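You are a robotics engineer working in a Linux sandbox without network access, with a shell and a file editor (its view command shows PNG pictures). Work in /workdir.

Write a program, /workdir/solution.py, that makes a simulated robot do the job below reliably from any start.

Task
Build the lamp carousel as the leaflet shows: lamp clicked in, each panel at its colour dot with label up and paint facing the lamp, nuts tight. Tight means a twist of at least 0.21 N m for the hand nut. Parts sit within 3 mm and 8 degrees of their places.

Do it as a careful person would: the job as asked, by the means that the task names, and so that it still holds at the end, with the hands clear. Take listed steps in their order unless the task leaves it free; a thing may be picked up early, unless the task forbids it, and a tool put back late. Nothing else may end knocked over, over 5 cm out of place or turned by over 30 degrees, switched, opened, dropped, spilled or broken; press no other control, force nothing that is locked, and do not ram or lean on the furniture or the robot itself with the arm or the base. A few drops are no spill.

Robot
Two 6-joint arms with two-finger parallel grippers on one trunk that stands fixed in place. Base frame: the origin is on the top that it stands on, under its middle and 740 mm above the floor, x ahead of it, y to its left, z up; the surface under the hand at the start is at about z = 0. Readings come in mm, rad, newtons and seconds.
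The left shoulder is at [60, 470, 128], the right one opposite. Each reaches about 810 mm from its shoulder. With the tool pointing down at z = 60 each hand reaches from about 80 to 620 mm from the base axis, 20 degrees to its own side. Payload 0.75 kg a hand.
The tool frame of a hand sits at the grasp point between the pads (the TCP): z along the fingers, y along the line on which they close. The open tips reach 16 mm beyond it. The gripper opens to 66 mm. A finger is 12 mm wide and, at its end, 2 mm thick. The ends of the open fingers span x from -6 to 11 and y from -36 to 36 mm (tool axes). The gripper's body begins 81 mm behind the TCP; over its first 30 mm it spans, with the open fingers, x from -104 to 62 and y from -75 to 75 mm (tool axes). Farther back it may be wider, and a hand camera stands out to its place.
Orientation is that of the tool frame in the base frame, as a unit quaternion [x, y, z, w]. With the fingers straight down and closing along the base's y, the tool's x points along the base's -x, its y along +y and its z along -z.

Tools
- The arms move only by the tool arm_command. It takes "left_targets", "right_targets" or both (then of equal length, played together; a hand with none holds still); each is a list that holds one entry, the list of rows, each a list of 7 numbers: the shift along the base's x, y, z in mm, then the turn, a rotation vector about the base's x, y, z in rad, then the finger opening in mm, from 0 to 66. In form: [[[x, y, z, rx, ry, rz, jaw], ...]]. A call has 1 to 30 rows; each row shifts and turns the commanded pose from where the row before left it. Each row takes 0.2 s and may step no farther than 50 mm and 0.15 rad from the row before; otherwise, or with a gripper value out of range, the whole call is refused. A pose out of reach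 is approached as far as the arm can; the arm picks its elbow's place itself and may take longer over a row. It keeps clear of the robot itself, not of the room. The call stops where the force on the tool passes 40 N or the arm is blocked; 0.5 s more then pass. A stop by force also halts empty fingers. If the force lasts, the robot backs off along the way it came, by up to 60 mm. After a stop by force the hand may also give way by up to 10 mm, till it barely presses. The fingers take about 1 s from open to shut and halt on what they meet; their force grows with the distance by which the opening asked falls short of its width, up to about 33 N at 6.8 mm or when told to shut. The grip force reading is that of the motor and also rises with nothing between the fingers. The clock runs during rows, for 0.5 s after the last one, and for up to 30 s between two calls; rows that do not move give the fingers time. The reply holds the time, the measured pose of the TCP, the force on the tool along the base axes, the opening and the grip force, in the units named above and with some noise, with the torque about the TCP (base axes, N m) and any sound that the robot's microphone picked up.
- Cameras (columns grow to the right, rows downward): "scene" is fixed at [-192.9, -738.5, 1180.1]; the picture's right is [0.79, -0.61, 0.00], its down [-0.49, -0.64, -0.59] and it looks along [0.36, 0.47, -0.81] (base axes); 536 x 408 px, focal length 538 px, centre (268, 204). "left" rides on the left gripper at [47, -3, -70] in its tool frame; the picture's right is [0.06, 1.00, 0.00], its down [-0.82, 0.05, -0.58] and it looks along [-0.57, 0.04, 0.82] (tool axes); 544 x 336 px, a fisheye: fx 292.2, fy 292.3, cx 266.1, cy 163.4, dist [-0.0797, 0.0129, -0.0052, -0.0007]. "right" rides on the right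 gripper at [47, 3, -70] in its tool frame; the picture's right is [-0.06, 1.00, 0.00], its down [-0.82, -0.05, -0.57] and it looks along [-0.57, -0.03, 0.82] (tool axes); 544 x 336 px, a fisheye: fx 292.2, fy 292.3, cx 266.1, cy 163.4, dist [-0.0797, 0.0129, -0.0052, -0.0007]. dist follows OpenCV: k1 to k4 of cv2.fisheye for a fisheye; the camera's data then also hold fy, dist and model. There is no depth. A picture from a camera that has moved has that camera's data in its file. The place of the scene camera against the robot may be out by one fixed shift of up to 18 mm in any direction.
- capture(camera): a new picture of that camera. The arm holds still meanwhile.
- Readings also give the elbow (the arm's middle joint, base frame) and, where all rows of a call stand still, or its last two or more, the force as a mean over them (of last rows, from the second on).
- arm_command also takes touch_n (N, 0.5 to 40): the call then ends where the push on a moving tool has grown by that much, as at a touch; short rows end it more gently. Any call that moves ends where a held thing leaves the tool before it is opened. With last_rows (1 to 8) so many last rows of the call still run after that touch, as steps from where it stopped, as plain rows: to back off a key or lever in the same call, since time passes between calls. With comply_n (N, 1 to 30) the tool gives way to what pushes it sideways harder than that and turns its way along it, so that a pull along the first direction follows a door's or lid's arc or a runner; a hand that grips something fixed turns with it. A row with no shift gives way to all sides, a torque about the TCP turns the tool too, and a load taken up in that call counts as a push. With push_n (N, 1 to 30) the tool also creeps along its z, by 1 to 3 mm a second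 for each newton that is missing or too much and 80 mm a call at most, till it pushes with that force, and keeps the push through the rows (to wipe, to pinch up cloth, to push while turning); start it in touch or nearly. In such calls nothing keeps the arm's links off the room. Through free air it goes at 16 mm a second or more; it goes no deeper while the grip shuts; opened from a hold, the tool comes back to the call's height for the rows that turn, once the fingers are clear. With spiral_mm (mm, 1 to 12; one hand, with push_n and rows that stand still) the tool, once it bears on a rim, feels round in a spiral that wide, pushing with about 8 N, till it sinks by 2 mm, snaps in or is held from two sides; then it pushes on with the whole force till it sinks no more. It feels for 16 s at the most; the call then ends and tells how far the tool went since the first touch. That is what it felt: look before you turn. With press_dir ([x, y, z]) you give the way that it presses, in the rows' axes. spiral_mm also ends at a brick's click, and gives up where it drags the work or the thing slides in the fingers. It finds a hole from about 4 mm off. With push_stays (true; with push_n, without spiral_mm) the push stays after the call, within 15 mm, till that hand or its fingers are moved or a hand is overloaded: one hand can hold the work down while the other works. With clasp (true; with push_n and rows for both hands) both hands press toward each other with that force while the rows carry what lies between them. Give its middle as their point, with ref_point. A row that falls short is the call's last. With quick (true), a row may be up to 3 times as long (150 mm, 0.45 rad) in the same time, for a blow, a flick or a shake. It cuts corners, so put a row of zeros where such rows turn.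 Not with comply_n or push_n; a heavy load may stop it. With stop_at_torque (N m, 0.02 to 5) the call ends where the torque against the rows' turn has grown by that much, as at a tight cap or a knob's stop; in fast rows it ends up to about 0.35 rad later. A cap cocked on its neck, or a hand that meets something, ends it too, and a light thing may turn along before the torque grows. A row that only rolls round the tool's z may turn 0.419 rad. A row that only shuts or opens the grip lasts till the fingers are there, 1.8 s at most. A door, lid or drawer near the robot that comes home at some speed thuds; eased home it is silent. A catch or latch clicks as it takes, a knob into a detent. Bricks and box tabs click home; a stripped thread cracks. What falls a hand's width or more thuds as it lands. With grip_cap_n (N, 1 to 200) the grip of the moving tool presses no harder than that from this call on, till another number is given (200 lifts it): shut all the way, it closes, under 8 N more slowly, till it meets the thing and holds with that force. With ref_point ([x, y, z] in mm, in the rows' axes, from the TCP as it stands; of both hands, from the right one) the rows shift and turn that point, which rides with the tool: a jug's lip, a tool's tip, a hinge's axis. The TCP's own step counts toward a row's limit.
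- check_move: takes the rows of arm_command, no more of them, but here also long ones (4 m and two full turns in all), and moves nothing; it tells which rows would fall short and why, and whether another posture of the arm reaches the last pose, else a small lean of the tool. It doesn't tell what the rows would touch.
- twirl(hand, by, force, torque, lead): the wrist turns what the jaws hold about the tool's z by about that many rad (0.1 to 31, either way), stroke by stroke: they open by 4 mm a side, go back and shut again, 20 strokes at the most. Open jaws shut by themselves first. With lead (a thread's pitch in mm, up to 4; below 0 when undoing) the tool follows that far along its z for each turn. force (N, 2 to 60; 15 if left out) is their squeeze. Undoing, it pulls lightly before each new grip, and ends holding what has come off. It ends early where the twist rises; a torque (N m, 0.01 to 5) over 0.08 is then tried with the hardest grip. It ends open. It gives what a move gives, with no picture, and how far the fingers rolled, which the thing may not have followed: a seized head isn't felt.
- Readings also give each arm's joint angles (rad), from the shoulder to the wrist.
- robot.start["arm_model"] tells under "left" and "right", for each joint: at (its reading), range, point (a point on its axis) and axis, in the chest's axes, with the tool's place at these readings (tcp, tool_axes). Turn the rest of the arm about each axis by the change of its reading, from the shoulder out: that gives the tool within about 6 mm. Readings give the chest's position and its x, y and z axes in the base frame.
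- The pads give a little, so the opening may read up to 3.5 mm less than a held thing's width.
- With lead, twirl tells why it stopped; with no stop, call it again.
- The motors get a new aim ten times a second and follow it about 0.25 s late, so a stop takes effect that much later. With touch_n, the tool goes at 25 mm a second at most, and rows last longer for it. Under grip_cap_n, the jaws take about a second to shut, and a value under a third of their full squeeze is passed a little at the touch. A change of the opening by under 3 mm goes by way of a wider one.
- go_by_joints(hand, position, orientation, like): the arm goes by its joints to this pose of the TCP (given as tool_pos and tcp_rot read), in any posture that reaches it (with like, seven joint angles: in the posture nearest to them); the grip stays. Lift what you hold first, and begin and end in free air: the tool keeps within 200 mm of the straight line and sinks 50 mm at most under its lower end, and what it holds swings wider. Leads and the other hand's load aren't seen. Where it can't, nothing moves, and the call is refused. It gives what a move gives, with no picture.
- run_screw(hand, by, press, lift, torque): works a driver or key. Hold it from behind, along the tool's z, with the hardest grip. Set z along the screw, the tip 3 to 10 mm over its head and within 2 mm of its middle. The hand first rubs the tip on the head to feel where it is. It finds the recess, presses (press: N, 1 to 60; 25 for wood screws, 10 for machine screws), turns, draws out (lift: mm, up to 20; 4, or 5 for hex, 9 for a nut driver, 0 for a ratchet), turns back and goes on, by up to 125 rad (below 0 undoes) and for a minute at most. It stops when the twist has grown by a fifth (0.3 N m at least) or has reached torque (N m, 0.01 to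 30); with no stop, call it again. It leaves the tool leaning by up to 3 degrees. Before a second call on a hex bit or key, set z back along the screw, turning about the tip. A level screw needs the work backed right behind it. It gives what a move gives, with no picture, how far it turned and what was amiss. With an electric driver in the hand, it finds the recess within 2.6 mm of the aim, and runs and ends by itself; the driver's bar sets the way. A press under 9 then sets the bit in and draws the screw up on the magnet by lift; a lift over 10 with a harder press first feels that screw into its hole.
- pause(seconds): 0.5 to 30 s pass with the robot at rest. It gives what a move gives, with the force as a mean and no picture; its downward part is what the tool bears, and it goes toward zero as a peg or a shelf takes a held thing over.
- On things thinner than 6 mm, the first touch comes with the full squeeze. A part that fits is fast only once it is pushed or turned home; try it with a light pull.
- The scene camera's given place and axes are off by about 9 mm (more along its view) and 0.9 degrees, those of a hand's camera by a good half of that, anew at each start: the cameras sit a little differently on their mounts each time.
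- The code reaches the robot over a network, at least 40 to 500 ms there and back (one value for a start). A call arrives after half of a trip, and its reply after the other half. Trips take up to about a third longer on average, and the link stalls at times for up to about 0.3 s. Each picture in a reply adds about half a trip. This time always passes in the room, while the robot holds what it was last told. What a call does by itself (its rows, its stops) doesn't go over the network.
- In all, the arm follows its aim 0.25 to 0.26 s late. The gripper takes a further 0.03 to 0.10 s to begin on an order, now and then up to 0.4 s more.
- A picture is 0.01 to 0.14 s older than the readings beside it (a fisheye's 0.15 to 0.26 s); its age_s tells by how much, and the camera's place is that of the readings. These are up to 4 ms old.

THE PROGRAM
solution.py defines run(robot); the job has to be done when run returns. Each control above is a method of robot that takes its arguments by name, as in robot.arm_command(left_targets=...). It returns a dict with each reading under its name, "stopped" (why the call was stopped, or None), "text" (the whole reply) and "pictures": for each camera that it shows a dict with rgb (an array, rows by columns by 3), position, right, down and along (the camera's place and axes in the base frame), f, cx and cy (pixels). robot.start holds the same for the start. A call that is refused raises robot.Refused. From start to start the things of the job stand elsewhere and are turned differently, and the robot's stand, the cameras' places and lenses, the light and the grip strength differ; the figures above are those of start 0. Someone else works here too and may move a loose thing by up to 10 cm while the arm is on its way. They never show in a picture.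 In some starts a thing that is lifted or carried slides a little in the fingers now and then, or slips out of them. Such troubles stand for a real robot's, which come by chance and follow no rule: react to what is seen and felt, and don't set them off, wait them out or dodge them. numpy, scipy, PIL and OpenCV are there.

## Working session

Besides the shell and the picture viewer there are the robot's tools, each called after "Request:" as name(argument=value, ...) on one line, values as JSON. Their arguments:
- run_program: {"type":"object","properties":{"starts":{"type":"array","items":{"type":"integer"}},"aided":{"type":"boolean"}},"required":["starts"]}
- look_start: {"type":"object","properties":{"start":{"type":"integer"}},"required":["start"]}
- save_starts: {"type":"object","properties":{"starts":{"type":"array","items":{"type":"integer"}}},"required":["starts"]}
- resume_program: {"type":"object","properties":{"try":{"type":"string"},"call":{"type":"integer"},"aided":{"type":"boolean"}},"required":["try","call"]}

Start 0 reads:
time_s: 0.0
left_tool_pos: [394.4, 471.1, 201.6]
left_tcp_rot: [0.001, 1.0, -0.001, -0.01]
left_contact_force: [-0.1, 0.4, 0.2]
left_torque: [0.03, -0.01, 0.01]
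left_width: 65.9
left_gripper_force: 0.1
left_joint angles: [-0.003, -0.065, 0.0, 1.735, 0.002, 1.492, -0.005]
left_elbow: [102.7, 469.3, 430.1]
right_tool_pos: [289.2, -303.1, 334.6]
right_tcp_rot: [-0.002, 1.0, -0.005, -0.007]
right_contact_force: [-0.4, -0.4, 0.1]
right_torque: [-0.03, 0.03, 0.02]
right_width: 66.2
right_gripper_force: 0.1
right_joint angles: [0.63, -0.182, 0.0, 1.41, 0.0, 1.93, 0.625]
right_elbow: [64.2, -465.2, 434.0]
chest position: [-0.1, -0.2, 128.1]
chest axes: [[1.0, 0.0, 0.0], [0.0, 1.0, 0.0], [0.0, 0.0, 1.0]]
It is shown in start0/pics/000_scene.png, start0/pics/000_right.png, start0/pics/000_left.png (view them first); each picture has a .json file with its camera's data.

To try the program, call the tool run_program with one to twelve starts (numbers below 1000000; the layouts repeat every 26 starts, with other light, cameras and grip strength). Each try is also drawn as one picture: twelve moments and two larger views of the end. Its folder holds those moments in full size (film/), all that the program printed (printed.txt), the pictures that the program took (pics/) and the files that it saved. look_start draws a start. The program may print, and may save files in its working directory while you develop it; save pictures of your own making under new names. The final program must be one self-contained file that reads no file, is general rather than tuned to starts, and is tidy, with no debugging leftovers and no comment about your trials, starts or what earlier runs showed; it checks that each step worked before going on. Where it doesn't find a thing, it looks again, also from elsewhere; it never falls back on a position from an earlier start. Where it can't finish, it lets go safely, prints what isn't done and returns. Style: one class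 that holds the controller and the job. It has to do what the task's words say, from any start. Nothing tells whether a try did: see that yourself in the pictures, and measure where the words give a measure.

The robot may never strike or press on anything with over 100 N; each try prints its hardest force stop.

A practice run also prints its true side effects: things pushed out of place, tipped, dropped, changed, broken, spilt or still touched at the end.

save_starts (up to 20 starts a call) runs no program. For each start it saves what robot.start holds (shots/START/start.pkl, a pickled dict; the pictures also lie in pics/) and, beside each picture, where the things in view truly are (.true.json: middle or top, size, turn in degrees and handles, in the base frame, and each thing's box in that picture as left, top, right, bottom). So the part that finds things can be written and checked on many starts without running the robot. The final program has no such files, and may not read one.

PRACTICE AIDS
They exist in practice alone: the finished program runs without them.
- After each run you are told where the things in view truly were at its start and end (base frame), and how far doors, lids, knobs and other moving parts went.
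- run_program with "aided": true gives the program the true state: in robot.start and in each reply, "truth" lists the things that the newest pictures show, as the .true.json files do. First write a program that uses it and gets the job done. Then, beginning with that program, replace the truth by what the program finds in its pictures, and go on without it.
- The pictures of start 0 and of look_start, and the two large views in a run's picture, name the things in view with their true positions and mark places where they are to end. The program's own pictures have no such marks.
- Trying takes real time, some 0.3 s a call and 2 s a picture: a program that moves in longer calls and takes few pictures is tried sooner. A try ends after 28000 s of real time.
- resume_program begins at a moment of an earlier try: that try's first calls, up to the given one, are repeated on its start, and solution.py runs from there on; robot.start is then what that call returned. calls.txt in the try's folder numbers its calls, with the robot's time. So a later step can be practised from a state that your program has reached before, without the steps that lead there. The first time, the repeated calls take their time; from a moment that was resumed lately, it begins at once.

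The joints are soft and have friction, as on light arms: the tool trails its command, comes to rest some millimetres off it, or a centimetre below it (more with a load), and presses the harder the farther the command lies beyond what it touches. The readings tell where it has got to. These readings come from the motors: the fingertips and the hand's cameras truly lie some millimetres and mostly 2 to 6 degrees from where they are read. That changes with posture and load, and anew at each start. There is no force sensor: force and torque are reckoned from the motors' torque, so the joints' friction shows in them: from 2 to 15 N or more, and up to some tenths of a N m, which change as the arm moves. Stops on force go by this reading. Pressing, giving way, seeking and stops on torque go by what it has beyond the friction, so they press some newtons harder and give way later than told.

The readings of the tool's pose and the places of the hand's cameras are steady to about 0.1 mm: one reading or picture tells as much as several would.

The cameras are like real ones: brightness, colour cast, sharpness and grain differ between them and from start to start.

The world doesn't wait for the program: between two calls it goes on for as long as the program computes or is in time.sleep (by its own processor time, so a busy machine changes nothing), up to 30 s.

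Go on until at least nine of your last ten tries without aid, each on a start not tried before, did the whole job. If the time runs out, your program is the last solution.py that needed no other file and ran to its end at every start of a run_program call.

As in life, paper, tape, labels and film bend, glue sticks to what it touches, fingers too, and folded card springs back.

```bash
cd /workdir; ls -laR . | head -50; cat start0/pics/*.json; nproc; free -g; python3 -c "import cv2, numpy, scipy; print(cv2.__version__, numpy.__version__, scipy.__version__)"
```

```text
.:
total 16
drwxr-xr-x  4 agent agent 4096 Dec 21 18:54 .
drwxr-xr-x 22 root  root  4096 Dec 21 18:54 ..
drwxr-xr-x  2 agent agent 4096 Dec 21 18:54 pics
drwxr-xr-x  3 agent agent 4096 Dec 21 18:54 start0

./pics:
total 8
drwxr-xr-x 2 agent agent 4096 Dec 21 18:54 .
drwxr-xr-x 4 agent agent 4096 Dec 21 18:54 ..

./start0:
total 12
drwxr-xr-x 3 agent agent 4096 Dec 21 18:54 .
drwxr-xr-x 4 agent agent 4096 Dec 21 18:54 ..
drwxr-xr-x 2 agent agent 4096 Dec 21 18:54 pics

./start0/pics:
total 808
drwxr-xr-x 2 agent agent   4096 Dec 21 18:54 .
drwxr-xr-x 3 agent agent   4096 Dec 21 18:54 ..
-rw-r--r-- 1 agent agent    272 Jan  1  1970 000_left.json
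-rw-r--r-- 1 agent agent 202410 Jan  1  1970 000_left.png
-rw-r--r-- 1 agent agent    276 Jan  1  1970 000_right.json
-rw-r--r-- 1 agent agent 243201 Jan  1  1970 000_right.png
-rw-r--r-- 1 agent agent    197 Jan  1  1970 000_scene.json
-rw-r--r-- 1 agent agent 356002 Jan  1  1970 000_scene.png
{"position": [348.4, 468.5, 271.8], "right": [-0.0584, 0.9983, -0.0008], "down": [0.8276, 0.0489, 0.5592], "along": [0.5583, 0.032, -0.829], "f": 292.2, "cx": 266.1, "cy": 163.4, "fy": 292.3, "dist": [-0.0797, 0.0129, -0.0052, -0.0007], "model": "fisheye", "age_s": 0.222}{"position": [242.9, -299.6, 405.2], "right": [0.0568, 0.9983, -0.0124], "down": [0.8242, -0.0398, 0.5649], "along": [0.5634, -0.0424, -0.8251], "f": 292.2, "cx": 266.1, "cy": 163.4, "fy": 292.3, "dist": [-0.0797, 0.0129, -0.0052, -0.0007], "model": "fisheye", "age_s": 0.221}{"position": [-192.9, -738.5, 1180.1], "right": [0.7912, -0.6115, 0.0], "down": [-0.4935, -0.6385, -0.5906], "along": [0.3612, 0.4673, -0.807], "f": 538.4, "cx": 268.0, "cy": 204.0, "age_s": 0.029}2
               total        used        free      shared  buff/cache   available
Mem:               3           0           3           0           0           3
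Swap:              0           0           0
4.12.0 2.3.5 1.16.1
```

View /workdir/start0/pics/000_scene.png

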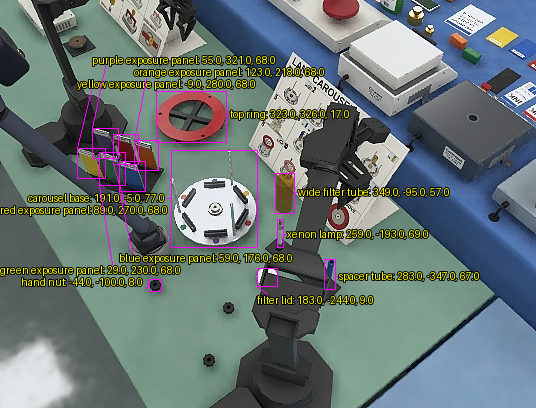

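View /workdir/start0/pics/000_right.png

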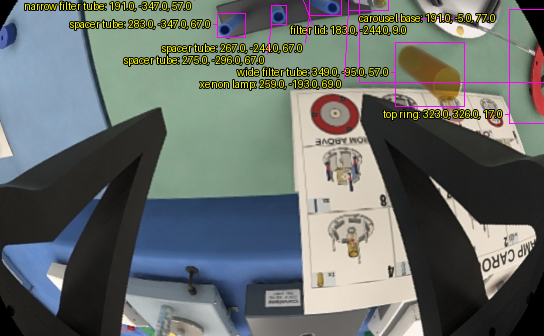

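View /workdir/start0/pics/000_left.png

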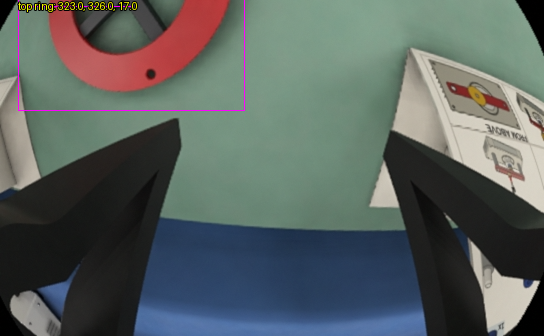

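Request:
save_starts(starts=[0,1,2,3,4,5,6,7,8,9,10,11,12])

```text
shots/0: start.pkl, pics/000_scene.true.json, pics/000_right.true.json, pics/000_left.true.json
shots/1: start.pkl, pics/000_scene.true.json, pics/000_right.true.json, pics/000_left.true.json
shots/2: start.pkl, pics/000_scene.true.json, pics/000_right.true.json, pics/000_left.true.json
shots/3: start.pkl, pics/000_scene.true.json, pics/000_right.true.json, pics/000_left.true.json
shots/4: start.pkl, pics/000_scene.true.json, pics/000_right.true.json, pics/000_left.true.json
shots/5: start.pkl, pics/000_scene.true.json, pics/000_right.true.json, pics/000_left.true.json
shots/6: start.pkl, pics/000_scene.true.json, pics/000_right.true.json, pics/000_left.true.json
shots/7: start.pkl, pics/000_scene.true.json, pics/000_right.true.json, pics/000_left.true.json
shots/8: start.pkl, pics/000_scene.true.json, pics/000_right.true.json, pics/000_left.true.json
shots/9: start.pkl, pics/000_scene.true.json, pics/000_right.true.json, pics/000_left.true.json
shots/10: start.pkl, pics/000_scene.true.json, pics/000_right.true.json, pics/000_left.true.json
shots/11: start.pkl, pics/000_scene.true.json, pics/000_right.true.json, pics/000_left.true.json
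shots/12: start.pkl, pics/000_scene.true.json, pics/000_right.true.json, pics/000_left.true.json
```

Request:
look_start(start=1)

```text
time_s: 0.0
left_tool_pos: [287.5, -5.6, 214.7]
left_tcp_rot: [0.004, 1.0, 0.01, -0.005]
left_contact_force: [0.8, 0.4, -0.4]
left_torque: [-0.02, 0.01, 0.02]
left_width: 66.1
left_gripper_force: 0.1
left_joint angles: [1.124, 0.806, 0.0, 0.347, 0.002, 2.011, 1.115]
left_elbow: [168.9, 237.9, 294.3]
right_tool_pos: [256.2, -331.3, 349.0]
right_tcp_rot: [-0.001, 1.0, -0.005, -0.007]
right_contact_force: [0.3, 0.0, 0.0]
right_torque: [0.04, -0.03, 0.0]
right_width: 66.0
right_gripper_force: 0.1
right_joint angles: [0.614, -0.302, 0.0, 1.473, 0.0, 1.988, 0.613]
right_elbow: [33.2, -488.2, 431.2]
chest position: [-0.0, 0.1, 128.1]
chest axes: [[1.0, 0.0004, 0.0], [-0.0004, 1.0, 0.0], [0.0, 0.0, 1.0]]
pictures: runs/002_start1/pics/000_scene.png, runs/002_start1/pics/000_right.png, runs/002_start1/pics/000_left.png
```

```bash
cd /workdir; ls -R shots/0 runs; python3 -c "
import json,pickle
for c in ['scene','left','right']:
    print(c)
    d=json.load(open(f'shots/0/pics/000_{c}.true.json'))
    if isinstance(d,list):
        for e in d: print(e)
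    else: print(json.dumps(d,indent=0))
s=pickle.load(open('shots/0/start.pkl','rb'))
for k,v in s.items():
    if k!='pictures': print(k,v)
for k,v in s['pictures'].items():
    print(k,{a:(b if a!='rgb' else b.shape) for a,b in v.items()})
"
```

```text
runs:
002_start1

runs/002_start1:
pics

runs/002_start1/pics:
000_left.json
000_left.png
000_right.json
000_right.png
000_scene.json
000_scene.png

shots/0:
pics
start.pkl

shots/0/pics:
000_left.json
000_left.png
000_left.true.json
000_right.json
000_right.png
000_right.true.json
000_scene.json
000_scene.png
000_scene.true.json
scene
{
"time_s": 0.0,
"things": [
{
"name": "carousel base",
"centre": [
191.0,
-5.0,
77.0
],
"size": [
216.0,
216.0,
153.0
],
"yaw": -92.0,
"tilt": 0,
"foot_top_z": [
0.0,
153.0
],
"box": [
171,
150,
257,
247
]
},
{
"name": "red exposure panel",
"centre": [
89.0,
270.0,
68.0
],
"size": [
50.0,
3.0,
120.0
],
"yaw": -57.0,
"tilt": 2,
"foot_top_z": [
8.0,
128.0
],
"box": [
113,
134,
138,
164
]
},
{
"name": "yellow exposure panel",
"centre": [
-9.0,
280.0,
68.0
],
"size": [
50.0,
3.0,
120.0
],
"yaw": -57.0,
"tilt": 2,
"foot_top_z": [
8.0,
128.0
],
"box": [
77,
148,
105,
178
]
},
{
"name": "blue exposure panel",
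"centre": [
59.0,
176.0,
68.0
],
"size": [
50.0,
3.0,
120.0
],
"yaw": -57.0,
"tilt": 2,
"foot_top_z": [
8.0,
128.0
],
"box": [
119,
161,
145,
191
]
},
{
"name": "orange exposure panel",
"centre": [
123.0,
218.0,
68.0
],
"size": [
50.0,
3.0,
120.0
],
"yaw": -57.0,
"tilt": 2,
"foot_top_z": [
8.0,
128.0
],
"box": [
134,
140,
158,
170
]
},
{
"name": "green exposure panel",
"centre": [
29.0,
230.0,
68.0
],
"size": [
50.0,
3.0,
120.0
],
"yaw": -57.0,
"tilt": 2,
"foot_top_z": [
8.0,
128.0
],
"box": [
99,
152,
125,
185
]
},
{
"name": "purple exposure panel",
"centre": [
55.0,
321.0,
68.0
],
"size": [
50.0,
3.0,
120.0
],
"yaw": -57.0,
"tilt": 2,
"foot_top_z": [
8.0,
128.0
],
"box": [
92,
128,
118,
158
]
},
{
"name": "narrow filter tube",
"centre": [
191.0,
-347.0,
57.0
],
"size": [
30.0,
30.0,
114.0
],
"yaw": 87.0,
"tilt": 0,
"foot_top_z": [
0.0,
114.0
]
},
{
"name": "wide filter tube",
"centre": [
349.0,
-95.0,
57.0
],
"size": [
47.0,
47.0,
114.0
],
"yaw": -73.0,
"tilt": 0,
"foot_top_z": [
0.0,
114.0
],
"box": [
275,
173,
294,
213
]
},
{
"name": "filter lid",
"centre": [
183.0,
-244.0,
9.0
],
"size": [
50.0,
50.0,
17.0
],
"yaw": 173.0,
"tilt": 0,
"foot_top_z": [
0.0,
17.0
],
"box": [
257,
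268,
277,
286
]
},
{
"name": "spacer tube",
"centre": [
267.0,
-244.0,
67.0
],
"size": [
14.0,
14.0,
122.0
],
"yaw": -81.0,
"tilt": 0,
"foot_top_z": [
6.0,
128.0
]
},
{
"name": "spacer tube",
"centre": [
275.0,
-296.0,
67.0
],
"size": [
14.0,
14.0,
122.0
],
"yaw": -81.0,
"tilt": 0,
"foot_top_z": [
6.0,
128.0
]
},
{
"name": "spacer tube",
"centre": [
283.0,
-347.0,
67.0
],
"size": [
14.0,
14.0,
122.0
],
"yaw": -81.0,
"tilt": 0,
"foot_top_z": [
6.0,
128.0
],
"box": [
324,
259,
335,
289
]
},
{
"name": "top ring",
"centre": [
323.0,
326.0,
17.0
],
"size": [
208.0,
208.0,
6.0
],
"yaw": -100.0,
"tilt": 0,
"foot_top_z": [
14.0,
20.0
],
"box": [
156,
91,
226,
142
]
},
{
"name": "xenon lamp",
"centre": [
259.0,
-193.0,
69.0
],
"size": [
14.0,
14.0,
126.0
],
"yaw": -81.0,
"tilt": 0,
"foot_top_z": [
6.0,
132.0
],
"box": [
277,
219,
283,
247
]
},
{
"name": "hand nut",
"centre": [
-44.0,
-100.0,
8.0
],
"size": [
28.0,
28.0,
16.0
],
"yaw": 111.0,
"tilt": 0,
"foot_top_z": [
0.0,
16.0
],
"box": [
149,
279,
161,
291
]
}
]
}
left
{
"time_s": 0.0,
"things": [
{
"name": "carousel base",
"centre": [
191.0,
-5.0,
77.0
],
"size": [
216.0,
216.0,
153.0
],
"yaw": -92.0,
"tilt": 0,
"foot_top_z": [
0.0,
153.0
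]
},
{
"name": "red exposure panel",
"centre": [
89.0,
270.0,
68.0
],
"size": [
50.0,
3.0,
120.0
],
"yaw": -57.0,
"tilt": 2,
"foot_top_z": [
8.0,
128.0
]
},
{
"name": "yellow exposure panel",
"centre": [
-9.0,
280.0,
68.0
],
"size": [
50.0,
3.0,
120.0
],
"yaw": -57.0,
"tilt": 2,
"foot_top_z": [
8.0,
128.0
]
},
{
"name": "blue exposure panel",
"centre": [
59.0,
176.0,
68.0
],
"size": [
50.0,
3.0,
120.0
],
"yaw": -57.0,
"tilt": 2,
"foot_top_z": [
8.0,
128.0
]
},
{
"name": "orange exposure panel",
"centre": [
123.0,
218.0,
68.0
],
"size": [
50.0,
3.0,
120.0
],
"yaw": -57.0,
"tilt": 2,
"foot_top_z": [
8.0,
128.0
]
},
{
"name": "green exposure panel",
"centre": [
29.0,
230.0,
68.0
],
"size": [
50.0,
3.0,
120.0
],
"yaw": -57.0,
"tilt": 2,
"foot_top_z": [
8.0,
128.0
]
},
{
"name": "purple exposure panel",
"centre": [
55.0,
321.0,
68.0
],
"size": [
50.0,
3.0,
120.0
],
"yaw": -57.0,
"tilt": 2,
"foot_top_z": [
8.0,
128.0
]
},
{
"name": "narrow filter tube",
"centre": [
191.0,
-347.0,
57.0
],
"size": [
30.0,
30.0,
114.0
],
"yaw": 87.0,
"tilt": 0,
"foot_top_z": [
0.0,
114.0
]
},
{
"name": "wide filter tube",
"centre": [
349.0,
-95.0,
57.0
],
"size": [
47.0,
47.0,
114.0
],
"yaw": -73.0,
"tilt": 0,
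"foot_top_z": [
0.0,
114.0
]
},
{
"name": "filter lid",
"centre": [
183.0,
-244.0,
9.0
],
"size": [
50.0,
50.0,
17.0
],
"yaw": 173.0,
"tilt": 0,
"foot_top_z": [
0.0,
17.0
]
},
{
"name": "spacer tube",
"centre": [
267.0,
-244.0,
67.0
],
"size": [
14.0,
14.0,
122.0
],
"yaw": -81.0,
"tilt": 0,
"foot_top_z": [
6.0,
128.0
]
},
{
"name": "spacer tube",
"centre": [
275.0,
-296.0,
67.0
],
"size": [
14.0,
14.0,
122.0
],
"yaw": -81.0,
"tilt": 0,
"foot_top_z": [
6.0,
128.0
]
},
{
"name": "spacer tube",
"centre": [
283.0,
-347.0,
67.0
],
"size": [
14.0,
14.0,
122.0
],
"yaw": -81.0,
"tilt": 0,
"foot_top_z": [
6.0,
128.0
]
},
{
"name": "top ring",
"centre": [
323.0,
326.0,
17.0
],
"size": [
208.0,
208.0,
6.0
],
"yaw": -100.0,
"tilt": 0,
"foot_top_z": [
14.0,
20.0
],
"box": [
18,
-119,
244,
110
]
},
{
"name": "xenon lamp",
"centre": [
259.0,
-193.0,
69.0
],
"size": [
14.0,
14.0,
126.0
],
"yaw": -81.0,
"tilt": 0,
"foot_top_z": [
6.0,
132.0
]
},
{
"name": "hand nut",
"centre": [
-44.0,
-100.0,
8.0
],
"size": [
28.0,
28.0,
16.0
],
"yaw": 111.0,
"tilt": 0,
"foot_top_z": [
0.0,
16.0
]
}
]
}
right
{
"time_s": 0.0,
"things": [
{
"name": "carousel base",
"centre": [
191.0,
-5.0,
77.0
],
"size": [
216.0,
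216.0,
153.0
],
"yaw": -92.0,
"tilt": 0,
"foot_top_z": [
0.0,
153.0
],
"box": [
359,
-121,
558,
82
]
},
{
"name": "red exposure panel",
"centre": [
89.0,
270.0,
68.0
],
"size": [
50.0,
3.0,
120.0
],
"yaw": -57.0,
"tilt": 2,
"foot_top_z": [
8.0,
128.0
]
},
{
"name": "yellow exposure panel",
"centre": [
-9.0,
280.0,
68.0
],
"size": [
50.0,
3.0,
120.0
],
"yaw": -57.0,
"tilt": 2,
"foot_top_z": [
8.0,
128.0
]
},
{
"name": "blue exposure panel",
"centre": [
59.0,
176.0,
68.0
],
"size": [
50.0,
3.0,
120.0
],
"yaw": -57.0,
"tilt": 2,
"foot_top_z": [
8.0,
128.0
]
},
{
"name": "orange exposure panel",
"centre": [
123.0,
218.0,
68.0
],
"size": [
50.0,
3.0,
120.0
],
"yaw": -57.0,
"tilt": 2,
"foot_top_z": [
8.0,
128.0
]
},
{
"name": "green exposure panel",
"centre": [
29.0,
230.0,
68.0
],
"size": [
50.0,
3.0,
120.0
],
"yaw": -57.0,
"tilt": 2,
"foot_top_z": [
8.0,
128.0
]
},
{
"name": "purple exposure panel",
"centre": [
55.0,
321.0,
68.0
],
"size": [
50.0,
3.0,
120.0
],
"yaw": -57.0,
"tilt": 2,
"foot_top_z": [
8.0,
128.0
]
},
{
"name": "narrow filter tube",
"centre": [
191.0,
-347.0,
57.0
],
"size": [
30.0,
30.0,
114.0
],
"yaw": 87.0,
"tilt": 0,
"foot_top_z": [
0.0,
114.0
],
"box": [
198,
-68,
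246,
-30
]
},
{
"name": "wide filter tube",
"centre": [
349.0,
-95.0,
57.0
],
"size": [
47.0,
47.0,
114.0
],
"yaw": -73.0,
"tilt": 0,
"foot_top_z": [
0.0,
114.0
],
"box": [
395,
42,
464,
106
]
},
{
"name": "filter lid",
"centre": [
183.0,
-244.0,
9.0
],
"size": [
50.0,
50.0,
17.0
],
"yaw": 173.0,
"tilt": 0,
"foot_top_z": [
0.0,
17.0
],
"box": [
290,
-71,
334,
-35
]
},
{
"name": "spacer tube",
"centre": [
267.0,
-244.0,
67.0
],
"size": [
14.0,
14.0,
122.0
],
"yaw": -81.0,
"tilt": 0,
"foot_top_z": [
6.0,
128.0
],
"box": [
309,
-3,
341,
15
]
},
{
"name": "spacer tube",
"centre": [
275.0,
-296.0,
67.0
],
"size": [
14.0,
14.0,
122.0
],
"yaw": -81.0,
"tilt": 0,
"foot_top_z": [
6.0,
128.0
],
"box": [
271,
5,
286,
24
]
},
{
"name": "spacer tube",
"centre": [
283.0,
-347.0,
67.0
],
"size": [
14.0,
14.0,
122.0
],
"yaw": -81.0,
"tilt": 0,
"foot_top_z": [
6.0,
128.0
],
"box": [
217,
13,
245,
37
]
},
{
"name": "top ring",
"centre": [
323.0,
326.0,
17.0
],
"size": [
208.0,
208.0,
6.0
],
"yaw": -100.0,
"tilt": 0,
"foot_top_z": [
14.0,
20.0
],
"box": [
509,
9,
564,
123
]
},
{
"name": "xenon lamp",
"centre": [
259.0,
-193.0,
69.0
],
"size": [
14.0,
14.0,
126.0
],
"yaw": -81.0,
"tilt": 0,
"foot_top_z": [
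6.0,
132.0
],
"box": [
348,
-9,
388,
10
]
},
{
"name": "hand nut",
"centre": [
-44.0,
-100.0,
8.0
],
"size": [
28.0,
28.0,
16.0
],
"yaw": 111.0,
"tilt": 0,
"foot_top_z": [
0.0,
16.0
]
}
]
}
stopped None
text time_s: 0.0
left_tool_pos: [394.4, 471.1, 201.6]
left_tcp_rot: [0.001, 1.0, -0.001, -0.01]
left_contact_force: [-0.1, 0.4, 0.2]
left_torque: [0.03, -0.01, 0.01]
left_width: 65.9
left_gripper_force: 0.1
left_joint angles: [-0.003, -0.065, 0.0, 1.735, 0.002, 1.492, -0.005]
left_elbow: [102.7, 469.3, 430.1]
right_tool_pos: [289.2, -303.1, 334.6]
right_tcp_rot: [-0.002, 1.0, -0.005, -0.007]
right_contact_force: [-0.4, -0.4, 0.1]
right_torque: [-0.03, 0.03, 0.02]
right_width: 66.2
right_gripper_force: 0.1
right_joint angles: [0.63, -0.182, 0.0, 1.41, 0.0, 1.93, 0.625]
right_elbow: [64.2, -465.2, 434.0]
chest position: [-0.1, -0.2, 128.1]
chest axes: [[1.0, 0.0, 0.0], [0.0, 1.0, 0.0], [0.0, 0.0, 1.0]]
time_s 0.0
left_tool_pos [394.4, 471.1, 201.6]
left_tcp_rot [0.001, 1.0, -0.001, -0.01]
left_contact_force [-0.1, 0.4, 0.2]
left_torque [0.03, -0.01, 0.01]
left_width 65.9
left_gripper_force 0.1
left_joint angles [-0.003, -0.065, 0.0, 1.735, 0.002, 1.492, -0.005]
left_elbow [102.7, 469.3, 430.1]
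right_tool_pos [289.2, -303.1, 334.6]
right_tcp_rot [-0.002, 1.0, -0.005, -0.007]
right_contact_force [-0.4, -0.4, 0.1]
right_torque [-0.03, 0.03, 0.02]
right_width 66.2
right_gripper_force 0.1
right_joint angles [0.63, -0.182, 0.0, 1.41, 0.0, 1.93, 0.625]
right_elbow [64.2, -465.2, 434.0]
chest position [-0.1, -0.2, 128.1]
chest axes [[1.0, 0.0, 0.0], [0.0, 1.0, 0.0], [0.0, 0.0, 1.0]]
arm_model {'left': {'at': [-0.00367, -0.06458, 0.0, 1.73451, 0.00087, 1.49278, -0.00541], 'range': [[-3.05433, 3.05433], [-1.81514, 1.22173], [0.0, 0.0], [0.03491, 3.10669], [-3.05433, 3.05433], [-1.8326, 2.19911], [-3.05433, 3.05433]], 'point': [[60.0, 470.0, -48.0], [60.0, 470.0, 0.0], [60.0, 470.0, 0.0], [100.1, 470.1, 303.3], [299.1, 470.9, 283.4], [398.6, 471.2, 273.5], [396.4, 471.1, 168.8]], 'axis': [[0.0, 0.0, -1.0], [-0.0036, 1.0, 0.0], [0.0, 0.0, 0.0], [-0.0036, 1.0, 0.0], [-0.9951, -0.0036, 0.0991], [-0.0037, 1.0, -0.0009], [0.0211, 0.001, 0.9998]], 'slides': [False, False, False, False, False, False, False], 'tcp': [394.5, 471.0, 73.8], 'tool_axes': [[-0.9998, 0.001, 0.0203], [0.001, 1.0, -0.001], [-0.0203, -0.001, -0.9998]]}, 'right': {'at': [0.62937, -0.18134, 0.0, 1.4104, 0.00017, 1.93086, 0.62535], 'range': [[-3.05433, 3.05433], [-1.81514, 1.22173], [0.0, 0.0], [0.03491, 3.10669], [-3.05433, 3.05433], [-1.8326, 2.19911], [-3.05433, 3.05433]], 'point': [[60.0, -470.0, -48.0], [60.0, -470.0, 0.0], [60.0, -470.0, 0.0], [63.6, -467.4, 305.9], [216.0, -356.4, 372.9], [292.1, -301.0, 406.4], [290.6, -302.1, 301.7]], 'axis': [[0.0, 0.0, 1.0], [-0.5886, 0.8084, 0.0], [0.0, 0.0, 0.0], [-0.5886, 0.8084, 0.0], [0.7617, 0.5546, 0.3351], [-0.5886, 0.8084, 0.0001], [-0.0149, -0.0107, -0.9998]], 'slides': [False, False, False, False, False, False, False], 'tcp': [289.2, -303.1, 206.7], 'tool_axes':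 [[-0.9999, -0.0031, 0.0141], [-0.0033, 0.9999, -0.0107], [-0.0141, -0.0107, -0.9998]]}}
scene {'position': array([-192.9, -738.5, 1180.1]), 'right': array([ 0.7912, -0.6115,  0.    ]), 'down': array([-0.4935, -0.6385, -0.5906]), 'along': array([ 0.3612,  0.4673, -0.807 ]), 'f': 538.4, 'cx': 268.0, 'cy': 204.0, 'age_s': 0.029, 'rgb': (408, 536, 3)}
right {'position': array([ 242.9, -299.6,  405.2]), 'right': array([ 0.0568,  0.9983, -0.0124]), 'down': array([ 0.8242, -0.0398,  0.5649]), 'along': array([ 0.5634, -0.0424, -0.8251]), 'f': 292.2, 'cx': 266.1, 'cy': 163.4, 'fy': 292.3, 'dist': array([-0.0797,  0.0129, -0.0052, -0.0007]), 'model': 'fisheye', 'age_s': 0.221, 'rgb': (336, 544, 3)}
left {'position': array([348.4, 468.5, 271.8]), 'right': array([-5.840e-02,  9.983e-01, -8.000e-04]), 'down': array([0.8276, 0.0489, 0.5592]), 'along': array([ 0.5583,  0.032 , -0.829 ]), 'f': 292.2, 'cx': 266.1, 'cy': 163.4, 'fy': 292.3, 'dist': array([-0.0797,  0.0129, -0.0052, -0.0007]), 'model': 'fisheye', 'age_s': 0.222, 'rgb': (336, 544, 3)}
```

View /workdir/runs/002_start1/pics/000_scene.png

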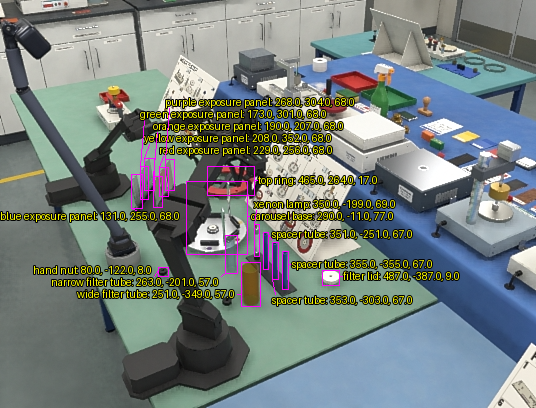

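Request:
save_starts(starts=[13,14,15,16,17,18,19,20,21,22,23,24,25])

```text
shots/13: start.pkl, pics/000_scene.true.json, pics/000_right.true.json, pics/000_left.true.json
shots/14: start.pkl, pics/000_scene.true.json, pics/000_right.true.json, pics/000_left.true.json
shots/15: start.pkl, pics/000_scene.true.json, pics/000_right.true.json, pics/000_left.true.json
shots/16: start.pkl, pics/000_scene.true.json, pics/000_right.true.json, pics/000_left.true.json
shots/17: start.pkl, pics/000_scene.true.json, pics/000_right.true.json, pics/000_left.true.json
shots/18: start.pkl, pics/000_scene.true.json, pics/000_right.true.json, pics/000_left.true.json
shots/19: start.pkl, pics/000_scene.true.json, pics/000_right.true.json, pics/000_left.true.json
shots/20: start.pkl, pics/000_scene.true.json, pics/000_right.true.json, pics/000_left.true.json
shots/21: start.pkl, pics/000_scene.true.json, pics/000_right.true.json, pics/000_left.true.json
shots/22: start.pkl, pics/000_scene.true.json, pics/000_right.true.json, pics/000_left.true.json
shots/23: start.pkl, pics/000_scene.true.json, pics/000_right.true.json, pics/000_left.true.json
shots/24: start.pkl, pics/000_scene.true.json, pics/000_right.true.json, pics/000_left.true.json
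shots/25: start.pkl, pics/000_scene.true.json, pics/000_right.true.json, pics/000_left.true.json
```

```bash
cd /workdir; mkdir -p tools tmp; cat > tools/summ.py <<'E'
import json,pickle,numpy as np
for s in range(26):
    st=pickle.load(open(f'shots/{s}/start.pkl','rb'))
    th={}
    for c in ['scene','left','right']:
        d=json.load(open(f'shots/{s}/pics/000_{c}.true.json'))
        for t in d['things']:
            th[(t['name'],tuple(t['centre']))]=t
    p=st['pictures']['scene']
    print('==',s,'L',st['left_tool_pos'],'R',st['right_tool_pos'],'cam',p['position'],p['along'],p['f'],p['rgb'].shape)
    print('   '+'; '.join(f"{k[0].replace(' exposure panel','').replace(' tube','').replace('filter','f')} {int(k[1][0])},{int(k[1][1])},y{int(t['yaw'])}" for k,t in th.items()))
E
python3 tools/summ.py
```

```text
== 0 L [394.4, 471.1, 201.6] R [289.2, -303.1, 334.6] cam [-192.9 -738.5 1180.1] [ 0.3612  0.4673 -0.807 ] 538.4 (408, 536, 3)
   carousel base 191,-5,y-92; red 89,270,y-57; yellow -9,280,y-57; blue 59,176,y-57; orange 123,218,y-57; green 29,230,y-57; purple 55,321,y-57; narrow f 191,-347,y87; wide f 349,-95,y-73; f lid 183,-244,y173; spacer 267,-244,y-81; spacer 275,-296,y-81; spacer 283,-347,y-81; top ring 323,326,y-100; xenon lamp 259,-193,y-81; hand nut -44,-100,y111
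== 1 L [287.5, -5.6, 214.7] R [256.2, -331.3, 349.0] cam [ -268.8 -1398.7  1035.3] [ 0.4195  0.7341 -0.534 ] 560.5 (408, 536, 3)
   carousel base 290,-11,y-91; red 229,256,y-129; yellow 208,352,y-129; blue 131,255,y-129; orange 190,207,y-129; green 173,301,y-129; purple 268,304,y-129; narrow f 263,-201,y-64; wide f 251,-349,y-101; f lid 487,-387,y-151; spacer 351,-251,y-88; spacer 353,-303,y-88; spacer 355,-355,y-88; top ring 465,264,y-90; xenon lamp 350,-199,y-88; hand nut 80,-122,y-7
== 2 L [287.4, -1.5, 213.9] R [359.5, -391.3, 305.7] cam [ -11.3 -493.4  889.9] [ 0.3129  0.4576 -0.8322] 349.8 (408, 536, 3)
   carousel base 249,-23,y-90; red 201,270,y-88; yellow 123,330,y-88; blue 127,206,y-88; orange 203,208,y-88; green 129,268,y-88; purple 199,332,y-88; narrow f 336,-173,y106; wide f 407,-88,y-145; f lid 279,-283,y179; spacer 425,-251,y-80; spacer 434,-303,y-80; spacer 443,-354,y-80; top ring 416,347,y-102; xenon lamp 416,-200,y-80; hand nut 163,-186,y-154
== 3 L [395.3, 467.9, 251.6] R [339.4, -364.2, 258.9] cam [-142.2 1161.1  500.8] [ 0.389  -0.8666 -0.3127] 560.5 (408, 536, 3)
   carousel base 270,-21,y-91; red 227,266,y-100; yellow 163,340,y-100; orange 216,205,y-100; green 156,279,y-100; purple 237,327,y-100; narrow f 423,-118,y-43; wide f 306,-277,y88; f lid 225,-426,y-52; spacer 388,-235,y-92; spacer 387,-287,y-92; spacer 385,-339,y-92; top ring 427,294,y-94; xenon lamp 390,-183,y-92; hand nut 103,-131,y21; hand nut 66,-242,y174
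== 4 L [349.8, 41.8, 214.7] R [285.3, -306.3, 331.7] cam [-210.4 1051.7  898.3] [ 0.3383 -0.7563 -0.5599] 539.1 (408, 536, 3)
   carousel base 284,-12,y-87; red 300,245,y-85; yellow 219,300,y-85; blue 230,176,y-85; orange 305,183,y-85; green 228,238,y-85; purple 295,306,y-85; narrow f 503,-396,y52; wide f 19,-104,y-175; f lid 264,-417,y-137; spacer 343,-226,y-96; spacer 338,-278,y-96; spacer 333,-330,y-96; top ring 486,298,y-85; xenon lamp 349,-175,y-96; hand nut 251,-166,y15
== 5 L [395.9, 469.3, 258.6] R [371.1, -318.0, 264.9] cam [-261.7 1100.9  887.8] [ 0.3607 -0.7528 -0.5506] 560.5 (408, 536, 3)
   carousel base 267,-5,y-90; red 216,214,y-111; yellow 167,299,y-111; blue 123,184,y-111; orange 194,156,y-111; green 149,240,y-111; purple 238,272,y-111; narrow f 281,-237,y-72; wide f 38,-105,y124; f lid 441,-241,y1; spacer 361,-256,y-90; spacer 361,-308,y-90; spacer 362,-360,y-90; top ring 436,313,y-85; xenon lamp 360,-204,y-90; hand nut 120,-131,y179
== 6 L [287.3, 14.9, 215.7] R [269.7, -230.2, 319.0] cam [ -83.3 -752.6  479.1] [ 0.4825  0.7776 -0.4032] 445.4 (408, 536, 3)
   carousel base 237,39,y-2; red 168,277,y-80; yellow 83,326,y-80; blue 104,203,y-80; orange 179,216,y-80; green 97,265,y-80; purple 158,338,y-80; narrow f 395,-88,y103; wide f 225,-281,y172; f lid 397,-224,y74; spacer 301,-186,y-88; spacer 302,-238,y-88; spacer 304,-290,y-88; top ring 415,366,y-94; xenon lamp 299,-134,y-88; hand nut 159,-114,y127
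== 7 L [286.8, 17.4, 216.2] R [352.2, -345.2, 277.0] cam [-73.3  11.  629.9] [ 0.5467  0.0693 -0.8345] 209.4 (408, 536, 3)
   carousel base 210,-27,y-92; red 200,256,y-104; yellow 142,335,y-104; blue 112,215,y-104; orange 185,196,y-104; green 131,274,y-104; purple 216,316,y-104; narrow f 221,-192,y15; wide f 413,-41,y135; f lid 462,-350,y148; spacer 370,-229,y-90; spacer 370,-281,y-90; spacer 370,-333,y-90; top ring 404,282,y-94; xenon lamp 370,-177,y-90; hand nut 293,-255,y-115
== 8 L [349.0, 44.9, 215.6] R [390.8, -359.7, 218.4] cam [ -423.3 -1198.3  1235.6] [ 0.4363  0.6289 -0.6436] 560.5 (408, 536, 3)
   carousel base 261,-25,y0; red 267,302,y-71; yellow 175,336,y-71; blue 215,219,y-71; orange 287,243,y-71; green 199,279,y-71; purple 247,361,y-71; narrow f 452,55,y78; wide f 55,-111,y53; f lid 442,-104,y51; spacer 365,-272,y-104; spacer 353,-322,y-104; spacer 340,-373,y-104; top ring 485,308,y-83; xenon lamp 378,-221,y-104; hand nut 126,-199,y-13
== 9 L [395.2, 471.8, 234.4] R [309.3, -477.4, 241.2] cam [-83.7 594.1 797.5] [ 0.4406 -0.5716 -0.6922] 438.9 (408, 536, 3)
   carousel base 254,-12,y-88; red 189,237,y-106; yellow 133,318,y-106; blue 99,198,y-106; orange 172,178,y-106; green 120,257,y-106; purple 206,297,y-106; narrow f 409,115,y67; wide f 375,-427,y-77; f lid 86,-262,y36; spacer 398,-241,y-64; spacer 420,-288,y-64; spacer 443,-335,y-64; top ring 448,298,y-90; xenon lamp 375,-194,y-64; hand nut 233,-197,y-114
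== 10 L [287.3, 2.0, 214.5] R [422.4, -346.1, 217.5] cam [  25.  -676.5  774.6] [ 0.3335  0.6028 -0.7249] 375.0 (408, 536, 3)
   carousel base 285,0,y-90; red 210,282,y-68; yellow 116,311,y-68; blue 162,196,y-68; orange 233,225,y-68; green 143,255,y-68; purple 186,339,y-68; narrow f 458,-107,y-32; wide f 278,-231,y157; f lid 297,-370,y-53; spacer 423,-257,y-111; spacer 404,-306,y-111; spacer 386,-354,y-111; top ring 435,285,y-89; xenon lamp 441,-208,y-111; hand nut 257,-155,y-57
== 11 L [350.2, 35.4, 214.4] R [294.8, -297.1, 345.0] cam [-241.9  776.5  491.5] [ 0.4668 -0.7911 -0.3952] 428.0 (408, 536, 3)
   carousel base 215,34,y-90; red 226,272,y-96; yellow 157,342,y-96; blue 144,218,y-96; orange 220,210,y-96; green 154,280,y-96; purple 232,334,y-96; narrow f 410,-396,y149; wide f 65,-229,y-25; f lid 301,-424,y19; spacer 285,-190,y-75; spacer 299,-240,y-75; spacer 312,-290,y-75; top ring 418,351,y-91; xenon lamp 272,-140,y-75; hand nut 167,-172,y178
== 12 L [287.7, 6.0, 215.1] R [379.9, -439.7, 299.3] cam [-278.2 1103.4 1253.5] [ 0.3956 -0.6398 -0.6589] 560.5 (408, 536, 3)
   carousel base 285,0,y-90; red 266,246,y-98; yellow 200,319,y-98; blue 182,196,y-98; orange 257,185,y-98; green 195,257,y-98; purple 275,307,y-98; narrow f 194,-384,y154; wide f 428,-340,y-15; f lid 447,-57,y132; spacer 335,-210,y-82; spacer 342,-261,y-82; spacer 349,-313,y-82; top ring 505,280,y-103; xenon lamp 328,-158,y-82; hand nut 201,-196,y-120
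== 13 L [324.0, 139.4, 215.9] R [317.6, -154.3, 216.4] cam [ -228.4 -1138.1  1319.6] [ 0.3533  0.6161 -0.704 ] 560.5 (408, 536, 3)
   carousel base 284,42,y-88; red 199,315,y-65; yellow 104,339,y-65; blue 157,227,y-65; orange 225,259,y-65; green 134,285,y-65; purple 172,371,y-65; narrow f 273,-315,y42; wide f 446,-17,y-163; f lid 318,-388,y-50; spacer 434,-170,y-104; spacer 421,-220,y-104; spacer 408,-271,y-104; top ring 425,336,y-94; xenon lamp 447,-120,y-104; hand nut 82,-77,y93
== 14 L [287.5, -7.0, 214.9] R [331.4, -399.3, 256.1] cam [ -273.3 -1141.9   575.1] [ 0.5001  0.7769 -0.3825] 560.5 (408, 536, 3)
   carousel base 287,-61,y-86; red 213,221,y-60; yellow 116,237,y-60; blue 178,130,y-60; orange 244,167,y-60; green 150,185,y-60; purple 182,275,y-60; narrow f 258,-503,y-62; wide f 470,-444,y-123; f lid 179,-299,y-10; spacer 387,-271,y-86; spacer 391,-323,y-86; spacer 395,-375,y-86; top ring 439,222,y-80; xenon lamp 384,-219,y-86; hand nut 102,-166,y-23
== 15 L [394.6, 470.4, 202.2] R [283.2, -309.0, 343.4] cam [  -36.5 -1297.6   404.3] [ 0.3906  0.898  -0.2026] 560.5 (408, 536, 3)
   carousel base 346,-65,y172; red 295,198,y-96; yellow 226,267,y-96; blue 213,144,y-96; orange 289,136,y-96; green 224,205,y-96; purple 301,259,y-96; narrow f 221,-449,y-77; wide f 248,-379,y96; f lid 444,-342,y32; spacer 335,-332,y-76; spacer 347,-382,y-76; spacer 359,-433,y-76; top ring 496,228,y-95; xenon lamp 323,-281,y-76; hand nut 258,-234,y83
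== 16 L [287.5, -3.9, 214.7] R [343.0, -368.7, 309.0] cam [ -393.1 -1329.4  1197.8] [ 0.431   0.6799 -0.5933] 560.5 (408, 536, 3)
   carousel base 322,-15,y-83; red 271,290,y-91; yellow 197,354,y-91; blue 194,230,y-91; orange 270,228,y-91; green 199,292,y-91; purple 273,352,y-91; narrow f 161,-5,y-157; wide f 61,-286,y-83; f lid 390,-418,y85; spacer 370,-229,y-90; spacer 370,-281,y-90; spacer 370,-333,y-90; top ring 469,299,y-110; xenon lamp 370,-177,y-90; hand nut 157,-129,y173
== 17 L [350.7, 30.8, 214.3] R [351.2, -356.3, 295.0] cam [ -48.1 -432.  1067.7] [ 0.3229  0.3233 -0.8895] 412.0 (408, 536, 3)
   carousel base 304,-8,y-91; red 265,242,y-68; yellow 171,271,y-68; blue 217,156,y-68; orange 288,184,y-68; green 198,215,y-68; purple 241,299,y-68; narrow f 147,-71,y73; wide f 31,-197,y-42; f lid 165,-222,y-63; spacer 387,-236,y-93; spacer 384,-288,y-93; spacer 381,-339,y-93; top ring 478,291,y-92; xenon lamp 390,-184,y-93; hand nut 280,-193,y121
== 18 L [288.1, -4.8, 214.5] R [322.7, -321.3, 312.3] cam [ -424.2 -1343.   1135.4] [ 0.4576  0.6928 -0.5574] 560.5 (408, 536, 3)
   carousel base 281,-7,y-87; red 275,272,y-101; yellow 212,348,y-101; blue 189,226,y-101; orange 263,211,y-101; green 204,286,y-101; purple 287,333,y-101; narrow f 259,-168,y-73; wide f 140,-353,y-88; f lid 442,-331,y-163; spacer 348,-234,y-84; spacer 353,-286,y-84; spacer 358,-338,y-84; top ring 477,280,y-89; xenon lamp 343,-183,y-84; hand nut 94,-187,y69
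== 19 L [287.6, -0.8, 214.6] R [373.6, -351.0, 292.3] cam [ -472.8 -2053.4   977.1] [ 0.3903  0.8455 -0.3644] 560.5 (408, 536, 3)
   carousel base 268,-12,y-94; red 218,250,y-90; yellow 142,312,y-90; blue 141,188,y-90; orange 217,188,y-90; green 146,250,y-90; purple 218,312,y-90; narrow f 484,-446,y37; wide f 95,-324,y179; f lid 331,-194,y-64; spacer 428,-240,y-91; spacer 427,-292,y-91; spacer 426,-344,y-91; top ring 438,272,y-87; xenon lamp 429,-188,y-91; hand nut 260,-181,y-149
== 20 L [350.9, 32.7, 215.0] R [324.0, -314.9, 269.2] cam [-597.8 1296.1  769.2] [ 0.5332 -0.758  -0.3756] 560.5 (408, 536, 3)
   carousel base 322,-19,y-86; red 287,283,y-80; yellow 202,331,y-80; blue 223,209,y-80; orange 298,222,y-80; green 216,271,y-80; purple 277,344,y-80; narrow f -6,-270,y-57; wide f 267,-292,y-151; f lid 133,-74,y30; spacer 398,-260,y-101; spacer 388,-311,y-101; spacer 378,-362,y-101; top ring 494,295,y-109; xenon lamp 408,-209,y-101; hand nut 207,-188,y109
== 21 L [287.3, 3.7, 214.4] R [385.7, -379.2, 261.0] cam [ 65.  840.2 427.2] [ 0.3188 -0.8801 -0.3519] 480.6 (408, 536, 3)
   carousel base 285,0,y-90; red 253,253,y-82; yellow 170,305,y-82; blue 186,182,y-82; orange 261,192,y-82; green 182,244,y-82; purple 245,315,y-82; narrow f 439,-84,y126; wide f 232,-297,y166; f lid 361,-439,y81; spacer 387,-244,y-70; spacer 405,-293,y-70; spacer 423,-342,y-70; top ring 451,279,y-89; xenon lamp 369,-196,y-70; hand nut 86,-54,y-165
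== 22 L [395.1, 469.8, 202.8] R [394.4, -469.6, 202.2] cam [-619.8 1180.7 1102.9] [ 0.4942 -0.6783 -0.5437] 560.5 (408, 536, 3)
   carousel base 263,-20,y88; red 174,292,y-58; yellow 77,305,y-58; blue 142,199,y-58; orange 207,240,y-58; green 113,254,y-58; narrow f 385,-186,y-101; wide f 183,-403,y68; f lid 395,-339,y175; spacer 294,-274,y-90; spacer 294,-326,y-90; spacer 294,-378,y-90; top ring 467,277,y-99; xenon lamp 294,-222,y-90; hand nut 206,-226,y97; hand nut -21,-327,y-133
== 23 L [287.3, 6.0, 214.6] R [315.9, -274.5, 299.8] cam [ -494.2 -1045.2  1133.4] [ 0.533   0.5754 -0.6203] 560.5 (408, 536, 3)
   carousel base 249,-20,y-86; red 236,273,y-95; yellow 166,341,y-95; blue 155,218,y-95; orange 231,211,y-95; green 165,279,y-95; purple 242,334,y-95; narrow f 444,-347,y150; wide f 453,-97,y65; f lid 86,-190,y-109; spacer 368,-236,y-86; spacer 372,-288,y-86; spacer 376,-340,y-86; top ring 447,316,y-91; xenon lamp 364,-184,y-86; hand nut 226,-177,y-64
== 24 L [395.5, 468.8, 250.7] R [275.0, -417.3, 258.4] cam [-6.000e-01  6.092e+02  7.860e+02] [ 0.3897 -0.6555 -0.6468] 495.4 (408, 536, 3)
   carousel base 285,-100,y-90; red 276,156,y-100; yellow 212,230,y-100; blue 191,108,y-100; orange 266,95,y-100; green 205,168,y-100; purple 287,217,y-100; narrow f 231,-534,y9; wide f 445,-229,y-79; f lid 444,-339,y-18; spacer 332,-340,y-87; spacer 335,-392,y-87; spacer 338,-443,y-87; top ring 470,220,y-108; xenon lamp 330,-288,y-87; hand nut 116,-246,y-129
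== 25 L [341.2, 90.4, 247.7] R [308.2, -170.9, 241.9] cam [ -367.9 -1422.8   819.6] [ 0.4408  0.7927 -0.421 ] 560.5 (408, 536, 3)
   carousel base 308,32,y90; red 229,298,y-73; yellow 138,336,y-73; blue 174,217,y-73; orange 247,239,y-73; green 160,278,y-73; purple 211,358,y-73; narrow f 83,60,y116; wide f 171,-191,y-90; f lid 384,-132,y-130; spacer 268,-186,y-84; spacer 274,-238,y-84; spacer 280,-290,y-84; top ring 428,341,y-95; xenon lamp 263,-134,y-84; hand nut 163,-43,y157
```

```bash
cd /workdir; cat > tools/mont.py <<'E'
import sys,cv2,numpy as np
def mont(files,out,cols=3,scale=1.0,rot=False,labels=None):
    ims=[cv2.imread(f) if isinstance(f,str) else f for f in files]
    if rot: ims=[cv2.rotate(i,cv2.ROTATE_180) for i in ims]
    ims=[cv2.resize(i,None,fx=scale,fy=scale,interpolation=cv2.INTER_CUBIC if scale>1 else cv2.INTER_AREA) for i in ims]
    h=max(i.shape[0] for i in ims); w=max(i.shape[1] for i in ims)
    rows=(len(ims)+cols-1)//cols
    M=np.zeros((rows*h,cols*w,3),np.uint8)
    for k,i in enumerate(ims):
        r,c=divmod(k,cols); M[r*h:r*h+i.shape[0],c*w:c*w+i.shape[1]]=i
        lab=labels[k] if labels else (files[k][-28:] if isinstance(files[k],str) else str(k))
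        cv2.putText(M,lab,(c*w+4,r*h+14),cv2.FONT_HERSHEY_SIMPLEX,0.45,(0,0,0),3)
        cv2.putText(M,lab,(c*w+4,r*h+14),cv2.FONT_HERSHEY_SIMPLEX,0.45,(0,255,255),1)
    cv2.imwrite(out,M)
if __name__=='__main__':
    out=sys.argv[1]; cols=int(sys.argv[2]); scale=float(sys.argv[3]); rot=sys.argv[4]=='1'
    mont(sys.argv[5:],out,cols,scale,rot)
E
python3 tools/mont.py tmp/m.png 3 1 0 shots/{0,2,3,4,6,7,9,11,15}/pics/000_scene.png
python3 tools/mont.py tmp/m2.png 1 3 0 shots/6/pics/000_scene.png
```

```text
(no output)
```

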